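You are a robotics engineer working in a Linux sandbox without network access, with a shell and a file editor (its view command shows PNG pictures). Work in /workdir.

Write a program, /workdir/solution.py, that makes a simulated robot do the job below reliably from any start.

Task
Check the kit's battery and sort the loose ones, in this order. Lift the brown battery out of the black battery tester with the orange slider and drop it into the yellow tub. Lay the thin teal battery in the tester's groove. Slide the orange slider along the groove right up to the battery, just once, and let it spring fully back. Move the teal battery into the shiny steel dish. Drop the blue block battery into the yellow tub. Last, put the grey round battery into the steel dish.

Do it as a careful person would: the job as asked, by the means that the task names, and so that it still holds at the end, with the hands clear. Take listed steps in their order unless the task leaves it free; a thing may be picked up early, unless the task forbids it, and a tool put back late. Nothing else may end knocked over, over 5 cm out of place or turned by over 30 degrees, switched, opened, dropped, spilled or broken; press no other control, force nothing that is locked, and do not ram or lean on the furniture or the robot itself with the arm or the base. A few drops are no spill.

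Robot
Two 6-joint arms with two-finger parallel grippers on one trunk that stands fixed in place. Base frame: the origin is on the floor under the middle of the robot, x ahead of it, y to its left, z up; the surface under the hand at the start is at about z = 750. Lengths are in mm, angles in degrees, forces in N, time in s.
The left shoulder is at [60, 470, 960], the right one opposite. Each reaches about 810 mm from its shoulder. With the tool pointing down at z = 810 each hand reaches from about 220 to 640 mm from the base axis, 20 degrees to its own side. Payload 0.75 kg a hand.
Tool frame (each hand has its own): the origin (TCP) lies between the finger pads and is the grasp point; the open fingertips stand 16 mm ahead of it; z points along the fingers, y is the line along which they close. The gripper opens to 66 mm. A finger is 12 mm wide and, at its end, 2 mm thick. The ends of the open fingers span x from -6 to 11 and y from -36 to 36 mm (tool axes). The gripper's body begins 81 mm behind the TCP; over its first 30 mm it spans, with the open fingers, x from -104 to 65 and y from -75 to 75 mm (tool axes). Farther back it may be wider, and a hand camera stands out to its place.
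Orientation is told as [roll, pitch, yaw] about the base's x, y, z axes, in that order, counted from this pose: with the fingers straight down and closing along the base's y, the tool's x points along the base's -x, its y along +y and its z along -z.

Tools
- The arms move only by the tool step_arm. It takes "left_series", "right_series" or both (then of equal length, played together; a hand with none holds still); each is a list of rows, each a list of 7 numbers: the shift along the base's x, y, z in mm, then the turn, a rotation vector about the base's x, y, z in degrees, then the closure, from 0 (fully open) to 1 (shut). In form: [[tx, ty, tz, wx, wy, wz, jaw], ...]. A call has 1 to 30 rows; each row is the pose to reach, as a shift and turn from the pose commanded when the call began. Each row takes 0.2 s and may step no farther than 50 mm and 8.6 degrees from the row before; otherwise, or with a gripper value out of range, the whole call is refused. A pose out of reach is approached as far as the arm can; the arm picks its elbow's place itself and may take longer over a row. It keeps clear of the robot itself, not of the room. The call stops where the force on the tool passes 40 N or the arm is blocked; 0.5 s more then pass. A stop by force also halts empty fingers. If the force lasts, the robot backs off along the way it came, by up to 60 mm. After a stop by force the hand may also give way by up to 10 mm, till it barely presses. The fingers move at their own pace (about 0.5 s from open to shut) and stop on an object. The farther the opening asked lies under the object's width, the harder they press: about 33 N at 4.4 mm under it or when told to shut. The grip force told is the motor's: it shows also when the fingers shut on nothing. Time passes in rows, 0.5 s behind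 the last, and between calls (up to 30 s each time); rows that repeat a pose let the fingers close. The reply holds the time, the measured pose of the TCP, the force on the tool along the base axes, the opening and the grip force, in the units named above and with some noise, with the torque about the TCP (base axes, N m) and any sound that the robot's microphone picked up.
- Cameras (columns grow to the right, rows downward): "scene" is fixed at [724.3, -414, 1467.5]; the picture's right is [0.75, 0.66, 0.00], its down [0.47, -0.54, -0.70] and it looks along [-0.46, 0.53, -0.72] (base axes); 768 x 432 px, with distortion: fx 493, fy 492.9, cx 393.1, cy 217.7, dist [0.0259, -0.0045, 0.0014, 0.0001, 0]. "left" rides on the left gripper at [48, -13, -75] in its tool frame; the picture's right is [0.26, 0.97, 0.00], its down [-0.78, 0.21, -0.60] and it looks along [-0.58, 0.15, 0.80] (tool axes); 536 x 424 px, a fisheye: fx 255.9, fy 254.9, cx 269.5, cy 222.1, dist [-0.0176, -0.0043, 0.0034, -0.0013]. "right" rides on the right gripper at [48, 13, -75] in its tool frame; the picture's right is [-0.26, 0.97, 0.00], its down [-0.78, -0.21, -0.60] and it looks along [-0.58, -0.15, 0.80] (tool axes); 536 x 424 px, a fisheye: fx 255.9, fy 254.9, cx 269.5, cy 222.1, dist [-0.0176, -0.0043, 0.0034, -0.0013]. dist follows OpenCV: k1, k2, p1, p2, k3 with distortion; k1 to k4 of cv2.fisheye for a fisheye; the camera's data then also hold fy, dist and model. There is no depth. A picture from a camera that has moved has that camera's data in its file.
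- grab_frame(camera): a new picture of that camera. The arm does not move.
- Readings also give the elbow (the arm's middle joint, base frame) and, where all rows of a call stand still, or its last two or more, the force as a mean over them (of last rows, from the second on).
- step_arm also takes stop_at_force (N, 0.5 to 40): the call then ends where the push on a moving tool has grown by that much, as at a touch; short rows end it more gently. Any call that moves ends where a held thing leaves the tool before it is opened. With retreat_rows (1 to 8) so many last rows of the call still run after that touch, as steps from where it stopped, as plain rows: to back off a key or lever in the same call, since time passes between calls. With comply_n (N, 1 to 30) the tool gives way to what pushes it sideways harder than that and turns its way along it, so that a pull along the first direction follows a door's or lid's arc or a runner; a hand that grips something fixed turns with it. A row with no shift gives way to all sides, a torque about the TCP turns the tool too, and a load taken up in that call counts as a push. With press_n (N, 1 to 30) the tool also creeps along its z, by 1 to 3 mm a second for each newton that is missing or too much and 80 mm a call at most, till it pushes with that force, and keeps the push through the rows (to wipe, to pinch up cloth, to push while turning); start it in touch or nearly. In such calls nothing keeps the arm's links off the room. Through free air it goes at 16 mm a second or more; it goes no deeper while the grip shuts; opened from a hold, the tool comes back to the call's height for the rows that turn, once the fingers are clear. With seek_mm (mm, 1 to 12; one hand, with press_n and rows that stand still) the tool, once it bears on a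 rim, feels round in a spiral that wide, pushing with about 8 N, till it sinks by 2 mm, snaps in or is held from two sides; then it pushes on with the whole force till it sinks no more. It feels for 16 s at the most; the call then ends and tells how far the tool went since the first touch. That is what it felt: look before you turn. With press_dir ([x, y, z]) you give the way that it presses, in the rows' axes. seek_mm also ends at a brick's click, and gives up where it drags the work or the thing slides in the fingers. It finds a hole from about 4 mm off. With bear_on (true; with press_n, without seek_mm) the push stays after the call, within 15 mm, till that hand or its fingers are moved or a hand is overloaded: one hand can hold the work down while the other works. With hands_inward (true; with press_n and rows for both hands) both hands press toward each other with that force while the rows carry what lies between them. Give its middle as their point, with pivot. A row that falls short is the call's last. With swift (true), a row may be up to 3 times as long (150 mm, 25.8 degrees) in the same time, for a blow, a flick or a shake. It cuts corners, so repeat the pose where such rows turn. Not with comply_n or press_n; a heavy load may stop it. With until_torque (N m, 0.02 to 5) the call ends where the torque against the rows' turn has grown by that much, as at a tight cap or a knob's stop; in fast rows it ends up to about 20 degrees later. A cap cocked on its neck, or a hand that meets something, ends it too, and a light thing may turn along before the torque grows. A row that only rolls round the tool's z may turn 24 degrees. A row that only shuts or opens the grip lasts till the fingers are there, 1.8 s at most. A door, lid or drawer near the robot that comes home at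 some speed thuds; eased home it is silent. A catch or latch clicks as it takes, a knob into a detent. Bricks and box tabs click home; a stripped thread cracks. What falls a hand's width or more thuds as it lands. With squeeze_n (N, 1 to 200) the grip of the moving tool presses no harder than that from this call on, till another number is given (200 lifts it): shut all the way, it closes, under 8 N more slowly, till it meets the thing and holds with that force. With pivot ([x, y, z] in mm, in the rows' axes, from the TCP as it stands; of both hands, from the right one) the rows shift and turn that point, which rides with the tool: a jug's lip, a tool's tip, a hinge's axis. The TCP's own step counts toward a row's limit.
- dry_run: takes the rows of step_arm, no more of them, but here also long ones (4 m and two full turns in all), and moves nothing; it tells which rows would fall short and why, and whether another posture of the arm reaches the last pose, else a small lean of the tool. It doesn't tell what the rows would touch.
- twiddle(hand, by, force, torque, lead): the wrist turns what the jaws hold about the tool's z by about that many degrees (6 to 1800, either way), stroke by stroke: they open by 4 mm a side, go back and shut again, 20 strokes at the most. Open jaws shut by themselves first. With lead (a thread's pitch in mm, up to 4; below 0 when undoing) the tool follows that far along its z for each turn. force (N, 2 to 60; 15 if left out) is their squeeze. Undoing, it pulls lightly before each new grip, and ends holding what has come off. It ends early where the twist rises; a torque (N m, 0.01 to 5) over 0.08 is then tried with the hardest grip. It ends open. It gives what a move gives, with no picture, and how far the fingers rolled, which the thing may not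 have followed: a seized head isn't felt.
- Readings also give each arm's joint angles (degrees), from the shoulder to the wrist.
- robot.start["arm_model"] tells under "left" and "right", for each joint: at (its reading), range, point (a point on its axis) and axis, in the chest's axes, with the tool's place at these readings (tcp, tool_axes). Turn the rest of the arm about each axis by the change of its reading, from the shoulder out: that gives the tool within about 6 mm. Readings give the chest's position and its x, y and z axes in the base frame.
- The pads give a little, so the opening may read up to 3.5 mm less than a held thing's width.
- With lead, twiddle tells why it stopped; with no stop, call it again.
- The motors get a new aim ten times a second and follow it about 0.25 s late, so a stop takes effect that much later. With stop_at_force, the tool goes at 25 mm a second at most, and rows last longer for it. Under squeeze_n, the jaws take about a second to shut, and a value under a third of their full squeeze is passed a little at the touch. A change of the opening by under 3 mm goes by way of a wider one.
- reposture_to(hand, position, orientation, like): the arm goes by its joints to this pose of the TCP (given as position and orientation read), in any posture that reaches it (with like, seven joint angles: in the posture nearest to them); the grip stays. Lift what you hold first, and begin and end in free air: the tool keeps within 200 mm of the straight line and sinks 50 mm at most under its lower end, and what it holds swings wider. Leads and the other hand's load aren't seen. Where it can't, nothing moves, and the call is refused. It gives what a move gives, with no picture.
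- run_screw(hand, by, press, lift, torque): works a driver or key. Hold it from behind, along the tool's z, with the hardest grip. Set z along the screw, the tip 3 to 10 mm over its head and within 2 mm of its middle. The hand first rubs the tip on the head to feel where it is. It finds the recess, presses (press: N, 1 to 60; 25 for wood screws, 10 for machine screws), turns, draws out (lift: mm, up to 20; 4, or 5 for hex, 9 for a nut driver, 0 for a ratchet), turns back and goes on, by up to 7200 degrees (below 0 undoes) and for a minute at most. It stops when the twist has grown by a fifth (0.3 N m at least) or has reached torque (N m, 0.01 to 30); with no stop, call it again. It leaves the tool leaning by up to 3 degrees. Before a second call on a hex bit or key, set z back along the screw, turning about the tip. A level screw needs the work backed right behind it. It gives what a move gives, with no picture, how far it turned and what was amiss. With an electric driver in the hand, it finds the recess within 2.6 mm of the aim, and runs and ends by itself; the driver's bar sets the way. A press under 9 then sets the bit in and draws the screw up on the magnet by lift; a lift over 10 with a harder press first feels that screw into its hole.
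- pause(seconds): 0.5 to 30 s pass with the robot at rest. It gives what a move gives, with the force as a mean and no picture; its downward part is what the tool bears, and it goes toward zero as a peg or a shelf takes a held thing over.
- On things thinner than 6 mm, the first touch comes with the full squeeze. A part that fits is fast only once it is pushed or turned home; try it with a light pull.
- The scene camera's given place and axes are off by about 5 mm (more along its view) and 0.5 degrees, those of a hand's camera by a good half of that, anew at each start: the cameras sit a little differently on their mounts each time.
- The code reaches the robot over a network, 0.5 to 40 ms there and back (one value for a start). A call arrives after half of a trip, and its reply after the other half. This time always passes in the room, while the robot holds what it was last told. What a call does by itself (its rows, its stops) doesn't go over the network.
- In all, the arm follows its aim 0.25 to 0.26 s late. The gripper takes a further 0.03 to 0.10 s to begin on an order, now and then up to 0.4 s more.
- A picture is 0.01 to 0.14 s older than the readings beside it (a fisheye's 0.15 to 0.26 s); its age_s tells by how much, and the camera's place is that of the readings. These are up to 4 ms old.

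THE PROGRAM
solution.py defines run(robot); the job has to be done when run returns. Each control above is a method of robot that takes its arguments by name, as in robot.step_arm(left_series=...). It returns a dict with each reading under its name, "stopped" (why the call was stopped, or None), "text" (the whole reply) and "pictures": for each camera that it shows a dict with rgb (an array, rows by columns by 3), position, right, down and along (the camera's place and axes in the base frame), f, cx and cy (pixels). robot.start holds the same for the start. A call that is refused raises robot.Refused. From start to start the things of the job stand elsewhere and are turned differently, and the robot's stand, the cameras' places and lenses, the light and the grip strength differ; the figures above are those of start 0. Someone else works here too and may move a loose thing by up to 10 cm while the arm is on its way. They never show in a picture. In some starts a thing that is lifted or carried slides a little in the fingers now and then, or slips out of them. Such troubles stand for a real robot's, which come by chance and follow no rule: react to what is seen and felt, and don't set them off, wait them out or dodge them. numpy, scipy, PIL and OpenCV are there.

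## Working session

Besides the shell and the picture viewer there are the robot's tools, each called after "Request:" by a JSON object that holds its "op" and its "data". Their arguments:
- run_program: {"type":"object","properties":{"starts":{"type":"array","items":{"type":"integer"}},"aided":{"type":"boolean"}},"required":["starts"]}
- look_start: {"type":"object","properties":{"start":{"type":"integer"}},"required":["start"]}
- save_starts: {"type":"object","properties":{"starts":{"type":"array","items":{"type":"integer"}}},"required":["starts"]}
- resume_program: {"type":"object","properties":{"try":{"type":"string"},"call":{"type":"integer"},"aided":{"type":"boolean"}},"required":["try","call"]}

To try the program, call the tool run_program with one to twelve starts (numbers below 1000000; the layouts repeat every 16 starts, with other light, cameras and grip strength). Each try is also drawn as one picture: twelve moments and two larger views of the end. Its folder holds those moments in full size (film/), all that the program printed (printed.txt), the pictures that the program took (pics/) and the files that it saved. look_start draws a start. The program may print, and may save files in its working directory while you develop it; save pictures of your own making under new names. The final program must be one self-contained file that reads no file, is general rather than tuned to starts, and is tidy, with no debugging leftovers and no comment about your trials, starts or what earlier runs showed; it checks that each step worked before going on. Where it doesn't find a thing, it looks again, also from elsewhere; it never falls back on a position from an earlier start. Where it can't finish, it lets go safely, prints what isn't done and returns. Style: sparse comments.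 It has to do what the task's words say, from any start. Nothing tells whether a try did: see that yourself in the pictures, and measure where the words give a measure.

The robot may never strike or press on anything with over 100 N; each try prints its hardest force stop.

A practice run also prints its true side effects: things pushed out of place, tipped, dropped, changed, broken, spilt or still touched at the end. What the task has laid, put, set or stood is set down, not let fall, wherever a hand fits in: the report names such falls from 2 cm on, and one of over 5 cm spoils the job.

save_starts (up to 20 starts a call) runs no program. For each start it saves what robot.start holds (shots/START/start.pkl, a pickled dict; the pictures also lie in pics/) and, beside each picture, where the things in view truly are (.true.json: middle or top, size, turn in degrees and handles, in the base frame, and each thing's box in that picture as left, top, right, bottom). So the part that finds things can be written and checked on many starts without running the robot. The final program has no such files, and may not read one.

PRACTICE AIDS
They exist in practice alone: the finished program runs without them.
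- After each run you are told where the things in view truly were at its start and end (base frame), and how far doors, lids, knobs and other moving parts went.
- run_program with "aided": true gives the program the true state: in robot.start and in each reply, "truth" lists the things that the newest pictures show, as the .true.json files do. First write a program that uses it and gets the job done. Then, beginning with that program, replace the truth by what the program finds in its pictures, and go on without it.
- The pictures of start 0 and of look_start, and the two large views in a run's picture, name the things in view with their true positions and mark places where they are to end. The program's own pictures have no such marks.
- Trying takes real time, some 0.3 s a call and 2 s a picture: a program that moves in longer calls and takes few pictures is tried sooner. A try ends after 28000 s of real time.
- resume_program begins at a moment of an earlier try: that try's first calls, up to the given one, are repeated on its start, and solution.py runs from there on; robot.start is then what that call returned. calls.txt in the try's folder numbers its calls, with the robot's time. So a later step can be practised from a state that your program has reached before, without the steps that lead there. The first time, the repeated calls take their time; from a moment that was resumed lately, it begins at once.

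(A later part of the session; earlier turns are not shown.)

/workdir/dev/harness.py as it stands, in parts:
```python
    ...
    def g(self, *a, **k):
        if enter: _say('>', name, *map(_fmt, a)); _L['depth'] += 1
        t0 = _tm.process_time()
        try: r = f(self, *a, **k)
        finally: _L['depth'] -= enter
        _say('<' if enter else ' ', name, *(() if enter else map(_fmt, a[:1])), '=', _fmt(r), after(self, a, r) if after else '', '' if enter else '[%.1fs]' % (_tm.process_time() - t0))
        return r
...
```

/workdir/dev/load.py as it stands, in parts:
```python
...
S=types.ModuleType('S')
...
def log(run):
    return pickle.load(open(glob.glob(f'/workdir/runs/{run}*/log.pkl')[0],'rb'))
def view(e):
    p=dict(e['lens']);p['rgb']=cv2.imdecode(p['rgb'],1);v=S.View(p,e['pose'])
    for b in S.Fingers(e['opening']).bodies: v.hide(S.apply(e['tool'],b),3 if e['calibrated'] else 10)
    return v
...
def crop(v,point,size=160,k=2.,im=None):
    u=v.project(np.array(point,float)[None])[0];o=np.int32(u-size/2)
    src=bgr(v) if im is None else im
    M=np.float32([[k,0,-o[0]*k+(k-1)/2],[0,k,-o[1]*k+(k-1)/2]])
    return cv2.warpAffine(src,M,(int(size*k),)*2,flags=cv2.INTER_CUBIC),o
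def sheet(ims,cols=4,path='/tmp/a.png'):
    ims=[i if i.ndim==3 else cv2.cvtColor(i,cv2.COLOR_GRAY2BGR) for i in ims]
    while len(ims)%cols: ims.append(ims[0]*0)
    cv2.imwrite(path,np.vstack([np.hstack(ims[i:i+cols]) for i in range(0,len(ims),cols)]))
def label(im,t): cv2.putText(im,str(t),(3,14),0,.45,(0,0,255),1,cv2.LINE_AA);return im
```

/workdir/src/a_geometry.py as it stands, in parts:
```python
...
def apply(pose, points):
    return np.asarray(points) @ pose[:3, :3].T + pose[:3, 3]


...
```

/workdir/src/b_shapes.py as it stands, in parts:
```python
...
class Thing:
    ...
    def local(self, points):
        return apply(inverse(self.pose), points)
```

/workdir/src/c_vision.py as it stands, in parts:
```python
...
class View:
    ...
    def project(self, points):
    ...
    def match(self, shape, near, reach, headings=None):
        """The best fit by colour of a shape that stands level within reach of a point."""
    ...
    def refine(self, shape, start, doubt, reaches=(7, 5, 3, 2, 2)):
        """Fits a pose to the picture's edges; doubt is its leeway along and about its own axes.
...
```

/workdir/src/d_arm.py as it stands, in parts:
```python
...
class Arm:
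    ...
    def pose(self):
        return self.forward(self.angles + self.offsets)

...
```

View /tmp/a.png

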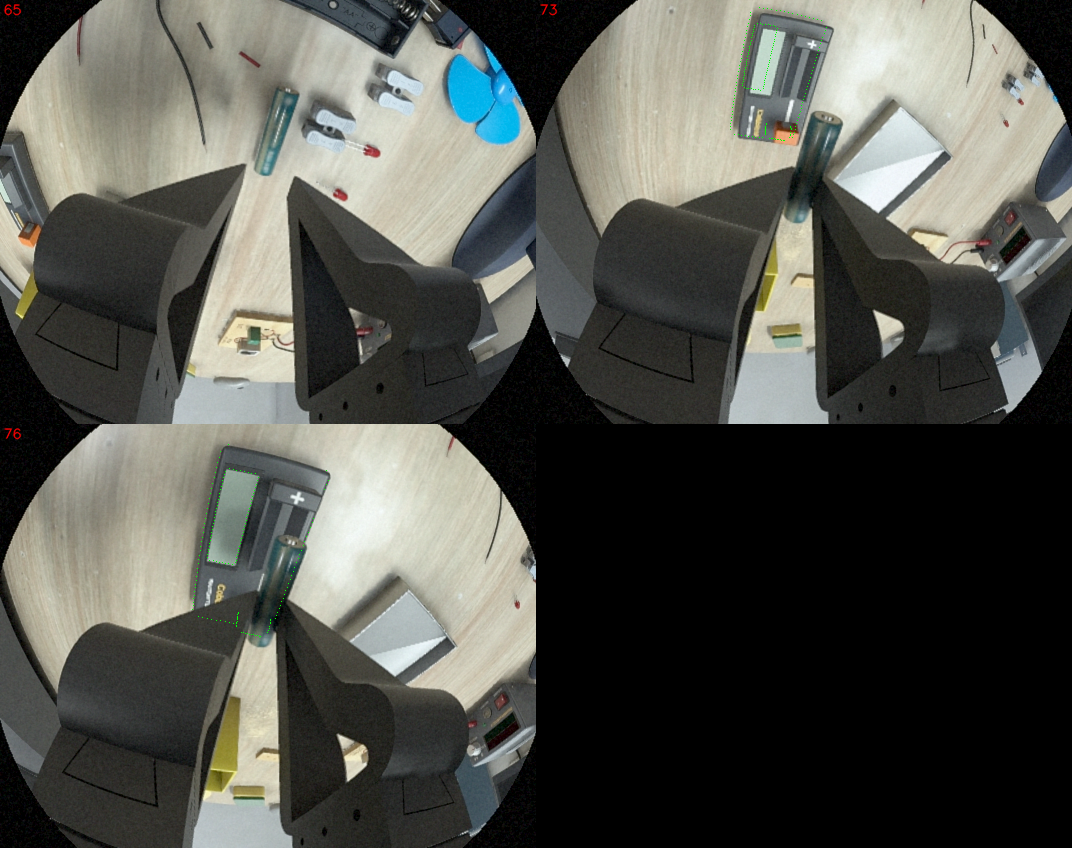

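```bash
cd /workdir/dev; cat > t8.py <<'E'
from load import *
ims=[]
for run,ns in(('008_start46',(73,76,56)),('008_start30',(None,)),):
  L=log(run)
  if ns[0] is None: ns=[e['n'] for e in L['views'] if 44<e['n']<80][::3][:3]
  for e in L['views']:
    if e['n'] in ns:
        v=view(e);T=S.Thing(S.TESTER,e['things']['tester'][1]);g=v.match(S.TESTER,T.place,14,[90]);f=v.refine(S.TESTER,g.pose,(10,10,12,5,5,6))
        print(run,e['n'],f.score,f.local(v.pose[:3,3]))
        if f.score<.6: continue
        k=5;im,o=crop(v,S.apply(f.pose,(8,0,0)),100,k);im=np.uint8(255*np.clip(im/120,0,1)**.8)
        for y in(-10.5,-8.5,8.5,10.5):
          for x in(-10,10,28):
            for z,c in((0,(255,0,0)),(3,(0,255,0)),(6,(0,0,255))):
                u=(v.project(S.apply(f.pose,[(x,y,z)]))[0]-o+.5)*k;cv2.circle(im,(int(u[0]),int(u[1])),2,c,-1)
        ims.append(label(im,e['n']))
sheet(ims,3)
E
python3 t8.py
```

```text
008_start46 56 0.0 [-130.83   59.9   150.13]
008_start46 73 0.96529657 [ 50.02  26.61 170.6 ]
008_start46 76 0.8136388 [ 47.92  14.18 114.02]
008_start30 45 0.86632556 [ 55.24  18.38 167.45]
008_start30 56 0.0 [-475.43  -92.12  162.22]
008_start30 70 1.0 [ 106.08 -157.47  168.34]
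```

View /tmp/a.png

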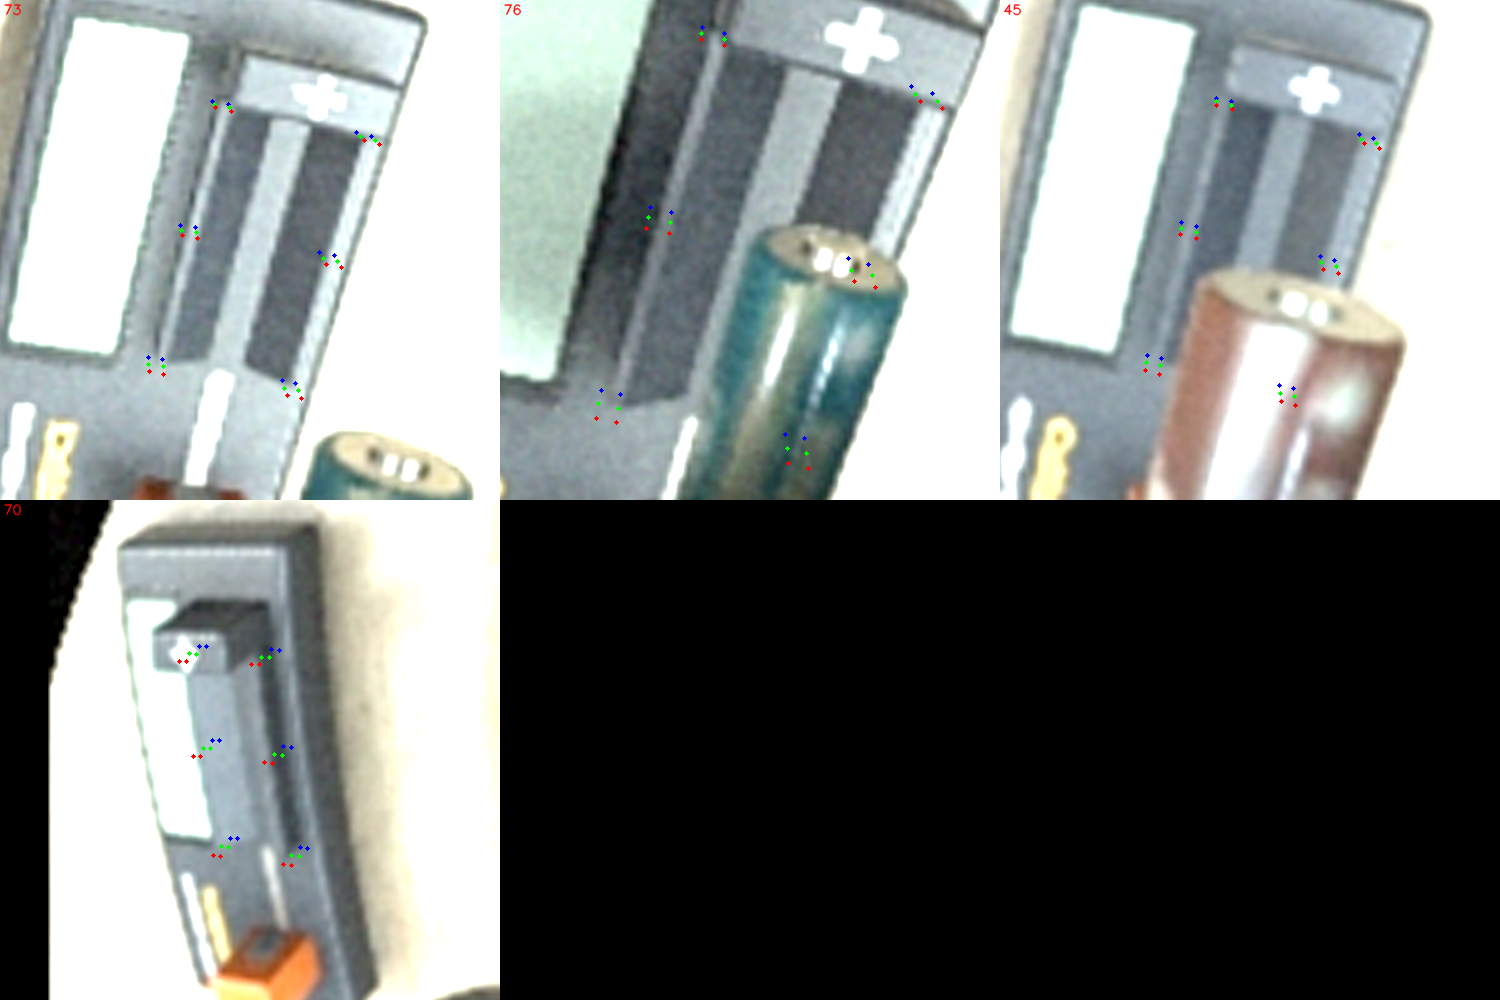

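```bash
cd /workdir && wc -l src/*.py dev/*.py && cat src/a_geometry.py src/b_shapes.py
```

```text
  152 src/a_geometry.py
  146 src/b_shapes.py
  217 src/c_vision.py
  201 src/d_arm.py
  175 src/e_bench.py
  265 src/f_job.py
   27 dev/cheat.py
   96 dev/common.py
    5 dev/ed.py
   71 dev/fing.py
   86 dev/harness.py
   27 dev/load.py
    6 dev/moves.py
   17 dev/scene_test.py
   11 dev/show.py
   14 dev/t1.py
   11 dev/t2.py
   25 dev/t3.py
   17 dev/t4.py
   10 dev/t5.py
   15 dev/t6.py
   11 dev/t7.py
   17 dev/t8.py
  131 dev/tfit.py
 1753 total
"""Check the kit's battery in the tester and sort the loose batteries.

The arms are soft and their readings are off by degrees, so each hand is first
calibrated on the tester, and every grasp and set-down is steered by the hand's
own camera.  Lengths are in mm, angles in degrees, poses are 4 x 4 matrices.
"""
import itertools
import math
from functools import cached_property

import cv2
import numpy as np
from scipy.optimize import least_squares
from scipy.spatial.transform import Rotation

BENCH = 750.0
TRAVEL_HEIGHT = 95.0
WORK_AREA = ((170, 700), (-450, 520))
UP = np.array([0.0, 0.0, 1.0])
FINGERS_DOWN = np.diag([-1.0, 1.0, -1.0, 1.0])


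class Trouble(Exception):
    """The job cannot go on."""


class Slipped(Exception):
    """What a hand held has left it."""


# ---------------------------------------------------------------- geometry

def unit(v):
    return v / (np.linalg.norm(v, axis=-1, keepdims=True) + 1e-12)


def ramp(x, low, high):
    return np.clip((x - low) / (high - low), 0, 1)


def wrap(angle, period=360):
    return (angle + period / 2) % period - period / 2


def frame(place=(0, 0, 0), turn=(0, 0, 0)):
    pose = np.eye(4)
    pose[:3, :3] = cv2.Rodrigues(np.radians(np.array(turn, float)))[0]
    pose[:3, 3] = place
    return pose


def spin(x=0, y=0, z=0):
    return frame(turn=(x, y, z))


def shift(x=0, y=0, z=0):
    return frame((x, y, z))


def inverse(pose):
    back = np.eye(4)
    back[:3, :3] = pose[:3, :3].T
    back[:3, 3] = -pose[:3, :3].T @ pose[:3, 3]
    return back


def apply(pose, points):
    return np.asarray(points) @ pose[:3, :3].T + pose[:3, 3]


def turn_of(pose):
    return Rotation.from_matrix(pose[:3, :3]).as_rotvec(degrees=True)


def difference(goal, pose):
    """The shift and the turn that lead from pose to goal, in their common axes."""
    return np.r_[goal[:3, 3] - pose[:3, 3], turn_of(goal @ inverse(pose))]


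def moved(pose, step):
    result = spin(*step[3:]) @ pose
    result[:3, 3] = pose[:3, 3] + step[:3]
    return result


def heading(pose):
    return np.degrees(np.arctan2(pose[1, 0], pose[0, 0]))


def level(pose):
    return frame(pose[:3, 3], (0, 0, heading(pose)))


def gap(a, b):
    return np.hypot(*(a[:2, 3] - b[:2, 3]))


def corners(low, high, radius=0.0):
    """The corners of a box, rounded off by the radius."""
    low, high = np.array(low, float), np.array(high, float)
    around = unit(np.array([d for d in itertools.product((0, 1), repeat=3) if any(d)], float))
    reach = (high - low) / 2 - radius + radius * (around if radius else around[:1])
    signs = np.array(list(itertools.product((-1, 1), repeat=3)))
    return ((low + high) / 2 + signs[:, None] * reach).reshape(-1, 3)


def along(start, end, spacing, inset=0.0):
    """Points on a line, and the line's direction at each."""
    start, end = np.array(start, float), np.array(end, float)
    length = np.linalg.norm(end - start)
    count = max(1, int((length - 2 * inset) / spacing))
    at = inset + (np.arange(count) + 0.5) / count * (length - 2 * inset)
    way = (end - start) / length
    return start + at[:, None] * way, np.tile(way, (count, 1))


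def wireframe(vertices, spacing):
    """Points on the edges of a body whose eight corners are listed like those of a box."""
    lines = [along(vertices[i], vertices[i | bit], spacing)[0]
             for i in range(8) for bit in (1, 2, 4) if not i & bit]
    return np.vstack(lines + [vertices])


def silhouette(points, eye):
    """Those corners of a convex body that form its outline as seen from the eye."""
    rays = points - eye
    ahead = unit(unit(rays).mean(0))
    side = unit(np.cross(ahead, (0.31, 0.53, 0.07)))
    flat = rays @ np.array([side, np.cross(ahead, side)]).T / np.maximum(rays @ ahead, 1e-3)[:, None]
    return points[cv2.convexHull(np.float32(1000 * flat), returnPoints=False).ravel()]


def outline(points, eye, spacing):
    ring = silhouette(points, eye)
    sides = [along(a, b, spacing, 0.7) for a, b in zip(ring, np.roll(ring, -1, 0))
             if np.linalg.norm(b - a) > 4]
    return np.vstack([s[0] for s in sides]), np.vstack([s[1] for s in sides])


def behind(points, eye, low, high):
    """Which points a box hides from the eye."""
    rays = eye - points + 1e-9
    a, b = (np.array(low) - points) / rays, (np.array(high) - points) / rays
    enter, leave = np.minimum(a, b).max(1), np.maximum(a, b).min(1)
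    return (enter < leave) & (leave > 0)


def box_distance(points, low, high):
    beyond = np.maximum(np.array(low) - points, points - np.array(high))
    return np.linalg.norm(np.maximum(beyond, 0), axis=1) + np.minimum(beyond.max(1), 0)


# ------------------------------------------------------------------ shapes
# parts:  convex bodies by colour, with the width of the ring that sets them off
# edges:  (colour, points, directions, a point inside) as seen from an eye
# solids: boxes to keep clear of
# leeway: how far a fit may stray from a first guess, along and about the shape's axes

class Block:
    period = 180
    leeway = (8, 8, 2, 1, 1, 8)

    def __init__(self, colour, size, radius=1.0):
        self.colour, self.size = colour, np.array(size, float)
        self.rest = self.size[2] / 2
        self.body = corners(-self.size / 2, self.size / 2, radius)
        self.parts = [(colour, self.body, 6)]
        self.solids = [(-self.size / 2, self.size / 2)]
        self.skin = wireframe(corners(*self.solids[0]), 6)

    def edges(self, eye):
        return [(self.colour, *outline(self.body, eye, 1.5), np.zeros(3))]


class Cell(Block):
    """A round battery that lies along its x axis."""

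    def __init__(self, colour, length, diameter):
        super().__init__(colour, (length, diameter, diameter))
        self.half = length / 2 - 0.8
        self.body = np.array([(x, self.rest * np.cos(a), self.rest * np.sin(a))
                              for x in (-self.half, self.half) for a in np.arange(12) * np.pi / 6])
        self.parts = [(colour, self.body, 5)]

    def edges(self, eye):
        facing = np.arctan2(eye[2], eye[1])
        spread = np.arccos(min(1, self.rest / np.hypot(eye[1], eye[2])))
        found = []
        for a in (facing - spread, facing + spread):
            rim = self.rest * np.array([0, np.cos(a), np.sin(a)])
            found.append(along(rim - (self.half, 0, 0), rim + (self.half, 0, 0), 1.5, 1))
        a = facing + np.linspace(-0.75, 0.75, 9) * spread
        for x in (-self.half, self.half):
            found.append((np.c_[x + 0 * a, self.rest * np.cos(a), self.rest * np.sin(a)],
                          np.c_[0 * a, -np.sin(a), np.cos(a)]))
        return [(self.colour, *edge, np.zeros(3)) for edge in found]


class Bin(Block):
    """An open box."""

    def __init__(self, colour, size, wall):
        super().__init__(colour, size, 0)
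        self.period = 90 if size[0] == size[1] else 180
        self.parts = [(colour, self.body, 9)]
        x, y, z = self.size / 2
        self.floor = wall - z
        self.solids = [((-x, -y, -z), (wall - x, y, z)), ((x - wall, -y, -z), (x, y, z)),
                       ((-x, -y, -z), (x, wall - y, z)), ((-x, y - wall, -z), (x, y, z))]

    def edges(self, eye):
        return [(self.colour, *outline(self.body, eye, 3), np.zeros(3))]


class Tester:
    """Its origin is the middle of the groove's floor; x runs from the slider to the post."""
    period = 360
    leeway = (10, 10, 6, 2, 2, 6)
    rest = 14.0
    size = np.array([96.0, 48.0, 32.0])
    base = ((-49, -14, -14), (47, 34, 0))
    slider = ((-38.3, -8.15, 0.5), (-28.3, 8.15, 18.3))
    post = ((28.7, -9.5, 0), (36.5, 9.5, 13.6))
    load = ((-26, -8, 0), (26, 8, 15))
    rails, rail_top = 19.0, 3.0
    display = np.array([(x, y, 0.36) for x in (-10.2, 36.2) for y in (15.4, 29.63)])
    housing = corners(*base, 2.1)
    knob = corners(*slider, 1.8)
    body = np.vstack([housing, knob])
    parts = [('dark', housing, 6), ('pale', display, 3), ('orange', knob, 4)]
    solids = [base, slider, post]

    def edges(self, eye):
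        found = []
        for colour, body, spacing, screens in (
                ('pale', self.display, 1.5, (self.post, self.load, self.slider)),
                ('dark', self.housing, 2.5, (self.post, self.load, self.slider)),
                ('orange', self.knob, 1.0, (self.load,))):
            points, ways = outline(body, eye, spacing)
            keep = points[:, 2] > -7
            for low, high in screens:
                keep &= ~behind(points, eye, np.array(low) - 1, np.array(high) + 1)
            found.append((colour, points[keep], ways[keep], body.mean(0)))
        return found


class Fingers:
    """The two fingers at an opening, in the tool's frame."""
    widest = 66.0
    tip = np.array([2.6, 0.0, 16.5])
    wedge = np.array([(7.4, 0, 16.6), (7.4, 2.9, 16.6), (-2.15, 0, 16.6), (-2.15, 2.9, 16.6),
                      (20, 5, -45), (20, 29, -45), (-26, 6, -52), (-26, 30, -52)])
    knuckle = np.array([(x, y, z) for y in (5, 28) for x, z in
                        ((14, -22), (26, -30), (32, -38), (32, -72), (-30, -72), (-26, -52))])
    palm = np.vstack([wireframe(corners((-104, -75, -111), (65, 75, -81)), 15),
                      wireframe(corners((25, -35, -81), (70, 35, -66)), 15)])
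    hull = np.vstack([palm, corners((-2, -36, 16), (7, 36, 17))])
    finger = np.vstack([wireframe(wedge, 5), knuckle])

    def __init__(self, opening):
        self.sides = [lambda points, s=s: (np.array(points) + (0, opening / 2, 0)) * (1, s, 1)
                      for s in (-1, 1)]
        self.bodies = [side(body) for side in self.sides for body in (self.wedge, self.knuckle)]
        self.skin = np.vstack([side(self.finger) for side in self.sides])

    def edges(self, eye):
        lines = (((7.42, 2.87, 16.6), (12.3, 13.1, -7.4)), ((7.42, 0, 16.6), (-2.14, 0, 16.6)),
                 ((-2.14, 0, 16.6), (-12.7, 2.9, -13.4)))
        return [('dark', *along(*side(line), 1.3, 1.8), side((2, 4, 0)))
                for side in self.sides for line in lines]


TESTER = Tester()
TUB = Bin('yellow', (90, 90, 70), 2)
DISH = Bin('steel', (110, 85, 16), 1.5)
SHAPES = {
    'tester': [TESTER],
    'tub': [TUB],
    'dish': [DISH],
    'brown battery': [Cell('brown', 50.5, 14.4)],
    'teal battery': [Cell('teal', 44.5, 10.5)],
    'grey battery': [Cell('grey', 50.5, 14.4)],
    'block battery': [Block('blue', size) for size in ((26.5, 17.5, 46), (46, 26.5, 17.5), (46, 17.5, 26.5))],
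}


class Thing:
    def __init__(self, shape, pose, score=1.0):
        self.shape, self.pose, self.score = shape, pose, score

    @property
    def place(self):
        return self.pose[:3, 3]

    def local(self, points):
        return apply(inverse(self.pose), points)
```

```bash
cd /workdir && cat src/c_vision.py
```

```text
# ------------------------------------------------------------------ vision

# Colours as soft limits (from no to yes) on the logarithms of red / green,
# blue / green and brightness, all taken relative to the wood of the bench.
COLOURS = {
    'dark': (('light', -0.3, -0.7),),
    'pale': (('light', -0.6, -0.3),),
    'orange': (('red', 0.2, 0.4), ('blue', -0.05, -0.25), ('light', -1.2, -0.9)),
    'yellow': (('blue', -0.3, -0.6), ('red', 0.3, 0.2), ('red', -0.45, -0.3)),
    'steel': (('blue', 0.03, 0.1), ('blue', 0.45, 0.3), ('red', -0.35, -0.25), ('light', -1.4, -1.0)),
    'brown': (('red', 0.04, 0.18), ('blue', -0.3, -0.15), ('light', -0.1, -0.3)),
    'teal': (('red', -0.15, -0.32), ('blue', -0.25, -0.12), ('blue', 0.42, 0.3), ('light', 0.0, -0.25)),
    'grey': (('blue', 0.07, 0.18), ('blue', 0.55, 0.4), ('red', -0.2, -0.1), ('light', -0.9, -0.6)),
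    'blue': (('blue', 0.27, 0.45), ('red', -1.2, -0.9)),
}
# Mixes of red, green and blue that step down across a colour's border.
CONTRASTS = {
    'dark': (-0.33, -0.33, -0.33), 'pale': (0.33, 0.33, 0.33), 'orange': (1, -0.5, -0.5),
    'yellow': (0.5, 0.5, -1), 'steel': (-1, 0, 1), 'brown': (2, -2, 0), 'teal': (-1.5, 0.6, 0.6),
    'grey': (-0.5, -1, 1.5), 'blue': (-0.6, -0.6, 1),
}


def pick_out(image, pixels):
    pixels = np.float32(pixels)
    return cv2.remap(image, pixels[..., 0], pixels[..., 1], cv2.INTER_LINEAR)


def camera_pose(picture):
    left, _, right = np.linalg.svd(np.array([picture[k] for k in ('right', 'down', 'along')], float).T)
    pose = frame(picture['position'])
    pose[:3, :3] = left @ right
    return pose


class View:
    """A picture, the camera's pose, and which pixels show the room."""

    def __init__(self, picture, pose):
        self.lens, self.pose = picture, pose
        self.raw = cv2.GaussianBlur(np.float32(picture['rgb']), (0, 0), 0.6)
        self.seen = np.zeros(self.raw.shape[:2], np.float32)
        self.seen[3:-3, 3:-3] = 1
        if picture.get('model') == 'fisheye':
            rows, columns = np.indices(self.seen.shape)
            self.seen[np.hypot(columns - picture['cx'], rows - picture['cy']) > picture['f']] = 0
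        self.maps = {}

    def project(self, points):
        x, y, z = np.moveaxis(apply(inverse(self.pose), points), -1, 0)
        k = list(self.lens.get('dist', ())) + [0] * 5
        if self.lens.get('model') == 'fisheye':
            r = np.hypot(x, y) + 1e-9
            t = np.minimum(np.arctan2(r, z), 1.6)
            scale = t * np.polyval([k[3], k[2], k[1], k[0], 1], t * t) / r
            u, v = x * scale, y * scale
        else:
            a, b = np.clip([x, y] / np.maximum(z, 1), -1.5, 1.5)
            r = a * a + b * b
            scale = np.polyval([k[4], k[1], k[0], 1], r)
            u = a * scale + 2 * k[2] * a * b + k[3] * (r + 2 * a * a)
            v = b * scale + 2 * k[3] * a * b + k[2] * (r + 2 * b * b)
        return np.stack([self.lens['f'] * u + self.lens['cx'],
                         self.lens.get('fy', self.lens['f']) * v + self.lens['cy']], -1)

    def cover(self, body, margin):
        """The pixels that a convex body covers."""
        ring = silhouette(body, self.pose[:3, 3])
        steps = np.linspace(0, 1, 8, endpoint=False)[:, None]
        border = ring[:, None] + (np.roll(ring, -1, 0) - ring)[:, None] * steps
        mask = np.zeros(self.seen.shape, np.uint8)
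        cv2.fillPoly(mask, [np.int32(np.round(self.project(border.reshape(-1, 3))))], 1)
        return cv2.dilate(mask, np.ones((2 * margin + 1,) * 2, np.uint8)) > 0

    def hide(self, body, margin=3):
        self.seen[self.cover(body, margin)] = 0

    def grid(self, middle, reach, step):
        """The pixels of a level square of points around the middle."""
        ticks = np.arange(-(reach // step), reach // step + 1) * step
        x, y = np.meshgrid(ticks, ticks)
        return self.project(np.stack([x, y, 0 * x], -1) + middle)

    @cached_property
    def balanced(self):
        x, y = np.meshgrid(*(np.arange(*span, 6.0) for span in WORK_AREA))
        pixels = self.project(np.stack([x, y, 0 * x + BENCH], -1))
        area = np.abs(np.linalg.det(np.stack(np.gradient(pixels, axis=(0, 1)), -1)))
        weight = (area * pick_out(self.seen, pixels)).ravel()
        samples = pick_out(self.raw, pixels).reshape(-1, 3) + 8
        weight *= (samples.mean(1) > 70) & (samples[:, 2] > 0.55 * samples[:, 1])
        if weight.sum() == 0:
            return self.raw / 170
        chosen = np.searchsorted(np.cumsum(weight), np.linspace(0.001, 0.999, 999) * weight.sum())
        level = samples[chosen].mean(1, keepdims=True)
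        wood = np.median(samples[chosen] / level, 0) * np.median(level)
        return np.float32((self.raw + 8) / wood)

    @cached_property
    def hues(self):
        red, green, blue = np.moveaxis(np.log(self.balanced + 1e-3), -1, 0)
        return {'red': red - green, 'blue': blue - green, 'light': np.log(self.balanced.mean(2) + 1e-3)}

    def colour(self, name):
        if name not in self.maps:
            self.maps[name] = np.float32(np.prod([ramp(self.hues[k], *span) for k, *span in COLOURS[name]], 0))
        return self.maps[name]

    @cached_property
    def clutter(self):
        """How surely each pixel shows something other than the bare bench."""
        tint = np.maximum(np.abs(self.hues['red']), np.abs(self.hues['blue']))
        return np.float32(np.maximum(ramp(tint, 0.1, 0.2), ramp(self.hues['light'], -0.55, -0.85)))

    def match(self, shape, near, reach, headings=None):
        """The best fit by colour of a shape that stands level within reach of a point."""
        near = np.array(near, float)
        eye = self.pose[:3, 3] - near
        step = max(1.0, min(shape.size[:2]) / 30)
        if headings is None:
            headings = np.arange(0, shape.period, 7.5)

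        def shadow(body, angle):
            points = apply(spin(z=angle), body)
            stretch = eye[2] / np.maximum(eye[2] - points[:, 2:], 0.3 * eye[2])
            return (eye[:2] + (points[:, :2] - eye[:2]) * stretch) / step

        half = int(max(np.abs(shadow(shape.body, a)).max() for a in headings) + 10 / step)
        span = int(reach / step)
        pixels = self.grid(near, (half + span + 0.5) * step, step)
        seen = pick_out(self.seen, pixels)
        layers = [pick_out(self.colour(part[0]), pixels) * seen for part in shape.parts]
        best = Thing(shape, frame(near), -1.0)
        for angle in headings:
            score = 0
            for layer, (_, body, ring) in zip(layers, shape.parts):
                inside = np.zeros((2 * half + 1,) * 2, np.uint8)
                hull = cv2.convexHull(np.int32(np.round(16 * (shadow(body, angle) + half))))
                cv2.fillConvexPoly(inside, hull, 1, shift=4)
                away = cv2.distanceTransform(1 - inside, cv2.DIST_L2, 3) * step
                for sign, mask in ((1, inside), (-1, (away > step) & (away <= ring + step))):
                    mask = np.float32(mask / max(1, mask.sum()))
                    shown = cv2.matchTemplate(seen, mask, cv2.TM_CCORR)
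                    score += sign * cv2.matchTemplate(layer, mask, cv2.TM_CCORR) / np.maximum(shown, 0.65)
            score = score / len(layers)
            row, column = np.unravel_index(score.argmax(), score.shape)
            if score[row, column] > best.score:
                place = near + (step * (column - span), step * (row - span), 0)
                best = Thing(shape, frame(place, (0, 0, angle)), float(score[row, column]))
        return best

    def candidates(self, shape, middle, reach, floor=BENCH):
        """Matches at the likeliest patches of a shape's colour, the best first."""
        step = 3.0
        centre = np.r_[middle[:2], floor + shape.rest]
        pixels = self.grid(centre, reach, step)
        colour, body, _ = shape.parts[-1]
        layer = pick_out(self.colour(colour) * self.seen, pixels)
        scale = np.ptp(body, axis=0)[:2].min() / step
        blobs = cv2.GaussianBlur(layer, (0, 0), 0.35 * scale) - cv2.GaussianBlur(layer, (0, 0), 1.2 * scale)
        found = []
        for _ in range(10):
            row, column = np.unravel_index(blobs.argmax(), blobs.shape)
            if blobs[row, column] < 0.06:
                break
            place = centre + (step * (column - len(blobs) // 2), step * (row - len(blobs) // 2), 0)
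            cv2.circle(blobs, (int(column), int(row)), int(max(shape.size[:2]) / 2 / step), 0, -1)
            if all(low < value < high for value, (low, high) in zip(place, WORK_AREA)):
                found.append(self.match(shape, place, max(shape.size[:2]) / 2))
        return sorted(found, key=lambda thing: -thing.score)

    def trace(self, shape, pose, reach):
        """The shape's visible edge points, and where the picture has them."""
        found = []
        offsets = np.arange(-reach - 1, reach + 1.1, 0.5)
        for colour, points, ways, inner in shape.edges(apply(inverse(pose), self.pose[:3, 3])):
            if len(points) == 0:
                continue
            pixels = self.project(apply(pose, points))
            normals = unit(self.project(apply(pose, points + 0.1 * ways)) - pixels)[:, ::-1] * (1, -1)
            normals *= np.sign(((pixels - self.project(apply(pose, inner))) * normals).sum(1))[:, None]
            lines = pixels[:, None] + offsets[:, None] * normals[:, None]
            profile = pick_out(self.balanced, lines) @ np.float32(CONTRASTS[colour])
            drop = (profile[:, :-2] - profile[:, 2:]) * (pick_out(self.seen, lines)[:, 1:-1] > 0.99)
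            k = 1 + (drop * (1 - 0.5 * (offsets[1:-1] / reach) ** 2))[:, 1:-1].argmax(1)
            before, peak, after = (drop[np.arange(len(k)), k + i] for i in (-1, 0, 1))
            fine = np.clip((before - after) / np.minimum(2 * (before - 2 * peak + after), -1e-6), -1, 1)
            spots = pixels + (offsets[k + 1] + fine / 2)[:, None] * normals
            shown = pick_out(self.seen, pixels[None])[0] > 0.99
            found.append([a[shown] for a in (points, spots, normals, ramp(peak, 0.015, 0.05))])
        return [np.concatenate(column) for column in zip(*found)]

    def refine(self, shape, start, doubt, reaches=(7, 5, 3, 2, 2)):
        """Fits a pose to the picture's edges; doubt is its leeway along and about its own axes.

        The score is the share of the visible outline that lies on an edge.
        """
        step, share = np.zeros(6), 0.0
        prior = 1 / np.array(doubt, float) ** 2
        for reach in reaches:
            points, spots, normals, strength = self.trace(shape, start @ frame(step[:3], step[3:]), reach)
            if strength.sum() < 10:
                return Thing(shape, start, 0.0)

            def misses(s):
                return ((self.project(apply(start @ frame(s[:3], s[3:]), points)) - spots) * normals).sum(1)

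            for _ in range(3):
                miss = misses(step)
                slopes = np.array([misses(step + e) - miss for e in 1e-3 * np.eye(6)]) * 1e3
                weight = strength / (1 + (miss / max(0.5, reach / 3)) ** 2)
                step = step - np.linalg.solve(slopes * weight @ slopes.T + np.diag(prior),
                                              slopes @ (weight * miss) + prior * step)
            share = np.mean(strength * (np.abs(misses(step)) < 1.2))
        return Thing(shape, start @ frame(step[:3], step[3:]), share)
```

```bash
cd /workdir && cat src/d_arm.py
```

```text
# --------------------------------------------------------------------- arm

def eased(rows):
    share = np.linspace(0, 1, int(rows) + 2)[1:]
    return share * share * (3 - 2 * share)


class Arm:
    """A chain of six joints with a gripper and a camera.

    angles are as read; offsets are what has to be added to get the true ones.
    """
    hinges = np.eye(3)[[2, 1, 1, 2, 1, 2]]
    limits = np.array([(-130, -30, 30, -100, 15, -165), (130, 77, 155, 100, 120, 165)])
    backlash = np.array([0.13, 1.2, 0.42, 0.22, 0.25, 0.17])

    def __init__(self, robot, side):
        self.robot, self.side = robot, side
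        model = robot.start['arm_model'][side]
        points = np.array([model['point'][k] for k in (1, 3, 5)] + [model['tcp']], float)
        self.shoulder = points[0] + robot.start['chest position']
        self.links = np.linalg.norm(np.diff(points, axis=0), axis=1)
        self.offsets, self.lead = np.zeros(6), np.zeros(6)
        self.closure, self.load, self.calibrated = 0.0, None, False
        self.read(robot.start)
        self.mount = inverse(self.pose) @ camera_pose(robot.start['pictures'][side])

    def read(self, reply):
        pose = frame(reply[self.side + '_position'])
        pose[:3, :3] = Rotation.from_euler('xyz', reply[self.side + '_orientation'], degrees=True).as_matrix()
        self.angles = self.solve(pose @ FINGERS_DOWN)
        self.opening = reply[self.side + '_gripper_width']

    @property
    def pose(self):
        return self.forward(self.angles + self.offsets)

    def forward(self, angles):
        upper, fore, hand = self.links
        pose = frame(self.shoulder)
        for hinge, angle, length in zip(self.hinges, angles, (0, upper, fore, 0, 0, hand)):
            pose = pose @ frame(turn=angle * hinge) @ shift(z=length)
        return pose

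    def solve(self, pose):
        upper, fore, hand = self.links
        x, y, z = pose[:3, 3] - hand * pose[:3, 2] - self.shoulder
        bend = math.acos(min(1, (x * x + y * y + z * z - upper ** 2 - fore ** 2) / (2 * upper * fore)))
        lift = math.atan2(math.hypot(x, y), z) - math.atan2(fore * math.sin(bend), upper + fore * math.cos(bend))
        swing = math.atan2(y, x)
        wrist = spin(y=-math.degrees(lift + bend)) @ spin(z=-math.degrees(swing)) @ pose
        return np.degrees([swing, lift, bend, math.atan2(wrist[1, 2], wrist[0, 2]),
                           math.acos(np.clip(wrist[2, 2], -1, 1)), math.atan2(wrist[2, 1], -wrist[2, 0])])

    def effort(self, pose):
        """How awkward a pose of the tool is; infinite if it is out of reach."""
        angles = self.solve(pose) - self.offsets
        if np.any(angles < self.limits[0]) or np.any(angles > self.limits[1]):
            return np.inf
        stretch = max(0, 50 - angles[2]) / 16
        return 16 * (1 + pose[2, 2]) + stretch ** 2 + (angles[5] / 150) ** 2

    def stance(self, point, lean=0, side=0, turn=0):
        """A pose of the tool at a point, its tips leaning away from the shoulder."""
        x, y, _ = point - self.shoulder
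        return (frame(point, (0, 0, np.degrees(np.arctan2(y, x)))) @ spin(y=-lean) @ spin(x=side)
                @ spin(z=turn) @ FINGERS_DOWN)

    def vantage(self, point, distance, lean=0, side=0, turn=0):
        """A pose within reach from which the camera sees the point."""
        for farther in range(0, 400, 50):
            for more in range(0, 41 - lean, 5):
                pose = self.lifted(self.stance(point, lean + more, side, turn) @ shift(-15, 0, -distance - farther))
                if np.isfinite(self.effort(pose)) and self.solve(pose)[2] > 42:
                    return pose
        return None

    def above(self, goal, height):
        """A pose over the goal, leaning so that the big joints need not reverse on the way down."""
        outward = unit((goal[:3, 3] - self.shoulder) * (1, 1, 0))
        return moved(goal, height * np.r_[UP, 0.086 * np.cross(outward, UP) + 0.06 * outward])

    def high_above(self, goal):
        return self.lifted(self.above(goal, self.lifted(goal)[2, 3] - goal[2, 3]))

    def lifted(self, pose):
        """The pose, raised till the hand and its load pass over all that stands on the bench."""
        bodies = [Fingers.hull] + ([apply(self.load.pose, self.load.shape.body)] if self.load else [])
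        lowest = min(apply(pose, body)[:, 2].min() for body in bodies)
        return shift(z=max(0, BENCH + TRAVEL_HEIGHT - lowest)) @ pose

    def send(self, rows):
        reply = self.robot.step_arm(**{self.side + '_series': [[*map(float, row), self.closure] for row in rows]})
        self.read(reply)
        if self.load and self.opening < 3.5:
            self.load = None
            raise Slipped
        return not reply['stopped']

    def follow(self, path, pressing=False):
        """Leads the joints along a path, each as far ahead as its friction holds it back."""
        path = [angles - self.offsets for angles in path]
        while path:
            at, command = self.angles, self.angles + self.lead
            origin, rows = self.forward(command), [np.zeros(6)]
            while path and len(rows) < 24 and np.linalg.norm(rows[-1][3:]) < 130:
                angles = path.pop(0)
                driven = np.abs(angles - at) > (0.03, 0.04, 0.05, 0.1, 0.1, 0.15)
                command = np.where(driven, angles + np.sign(angles - at) * self.backlash, command)
                at = np.where(driven, angles, at)
                row = difference(self.forward(command), origin)
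                parts = int(np.max(np.linalg.norm((row - rows[-1]).reshape(2, 3), axis=1) / (48, 8.3))) + 1
                rows += list(np.linspace(rows[-1], row, parts + 1)[1:])
            finished = self.send((rows[1:] + rows[-1:])[:30])
            self.lead = command - (self.angles if pressing and finished else at)
            if not finished:
                return

    def distance_to(self, goal):
        step = difference(goal, self.pose)
        return max(np.linalg.norm(step[:3]), 1.5 * np.linalg.norm(step[3:]))

    def aim(self, goal, pace=12, pressing=False):
        start = self.pose
        step = difference(goal, start)
        rows = max(np.linalg.norm(step[:3]) / pace, np.linalg.norm(step[3:]) / 4)
        self.follow([self.solve(moved(start, share * step)) for share in eased(rows)], pressing)

    def glide(self, goal, tolerance):
        for _ in range(3):
            if self.distance_to(goal) > tolerance:
                self.aim(goal, 14)

    def rise(self):
        if self.lifted(self.pose)[2, 3] > self.pose[2, 3] + 50:
            self.aim(shift(z=25) @ self.pose, 5)
        self.glide(self.lifted(self.pose), 12)

    def travel(self, goal, tolerance=14):
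        """Goes up, across and down."""
        high = self.lifted(goal)
        if gap(goal, self.pose) > 15 or np.linalg.norm(difference(goal, self.pose)[3:]) > 10:
            for pace in (28, 14, 8):
                self.rise()
                start, end = self.angles + self.offsets, self.solve(high)
                rows = max(np.linalg.norm((high - self.pose)[:3, 3]), 5.5 * np.abs(end - start).max()) / pace
                self.follow([self.solve(self.lifted(self.forward(start + share * (end - start))))
                             for share in eased(rows)])
                if self.distance_to(high) < 35:
                    break
            else:
                raise Trouble(f'the {self.side} arm is blocked')
        self.glide(goal, tolerance)

    def touch_down(self, goal):
        """Lowers the hand till it rests on something; tells how far above the goal that is."""
        self.aim(self.above(goal, 14), 6)
        for depth in (4, 9):
            self.aim(self.above(goal, -depth), 3, pressing=True)
            height = self.pose[2, 3] - goal[2, 3]
            if height + depth > 2.5:
                break
        return height

    def grip(self, opening):
        closure = float(np.clip(1 - opening / Fingers.widest, 0, 1))
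        if closure != self.closure:
            self.closure = closure
            self.send(np.zeros((3, 6)))

    def look(self):
        picture = self.robot.grab_frame(camera=self.side)['pictures'][self.side]
        view = View(picture, self.pose @ self.mount)
        for body in Fingers(self.opening).bodies:
            view.hide(apply(self.pose, body), 3 if self.calibrated else 10)
        return view

    def sight_fingers(self, view):
        """The camera's mount as the open fingers show it."""
        fit = View(view.lens, self.mount).refine(Fingers(Fingers.widest), np.eye(4),
                                                 (5, 5, 5, 0.1, 0.1, 0.1), (20, 20, 12, 6, 3, 2))
        return fit.score, inverse(fit.pose) @ self.mount

    def fit_offsets(self, sights, guess):
        """Finds the offsets under which all sights show one tester that stands level on the bench."""
        def tester(x):
            return frame((x[6], x[7], BENCH + TESTER.rest), (0, 0, x[8]))

        def misses(x):
            seen = [difference(self.forward(angles + x[:6]) @ self.mount @ sight, tester(x)) for angles, sight in sights]
            return np.r_[np.ravel(np.array(seen) / (0.8, 0.8, 0.8, 0.5, 0.5, 0.3)),
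                         x[:6] / 2, (x[6:8] - guess[:2, 3]) / 12]

        angles, sight = sights[-1]
        last = self.forward(angles + self.offsets) @ self.mount @ sight
        fit = least_squares(misses, np.r_[self.offsets, last[:2, 3], heading(last)])
        if np.abs(fit.fun[:6 * len(sights)]).max() < 4:
            self.offsets, self.calibrated = fit.x[:6], True
        return tester(fit.x)
```

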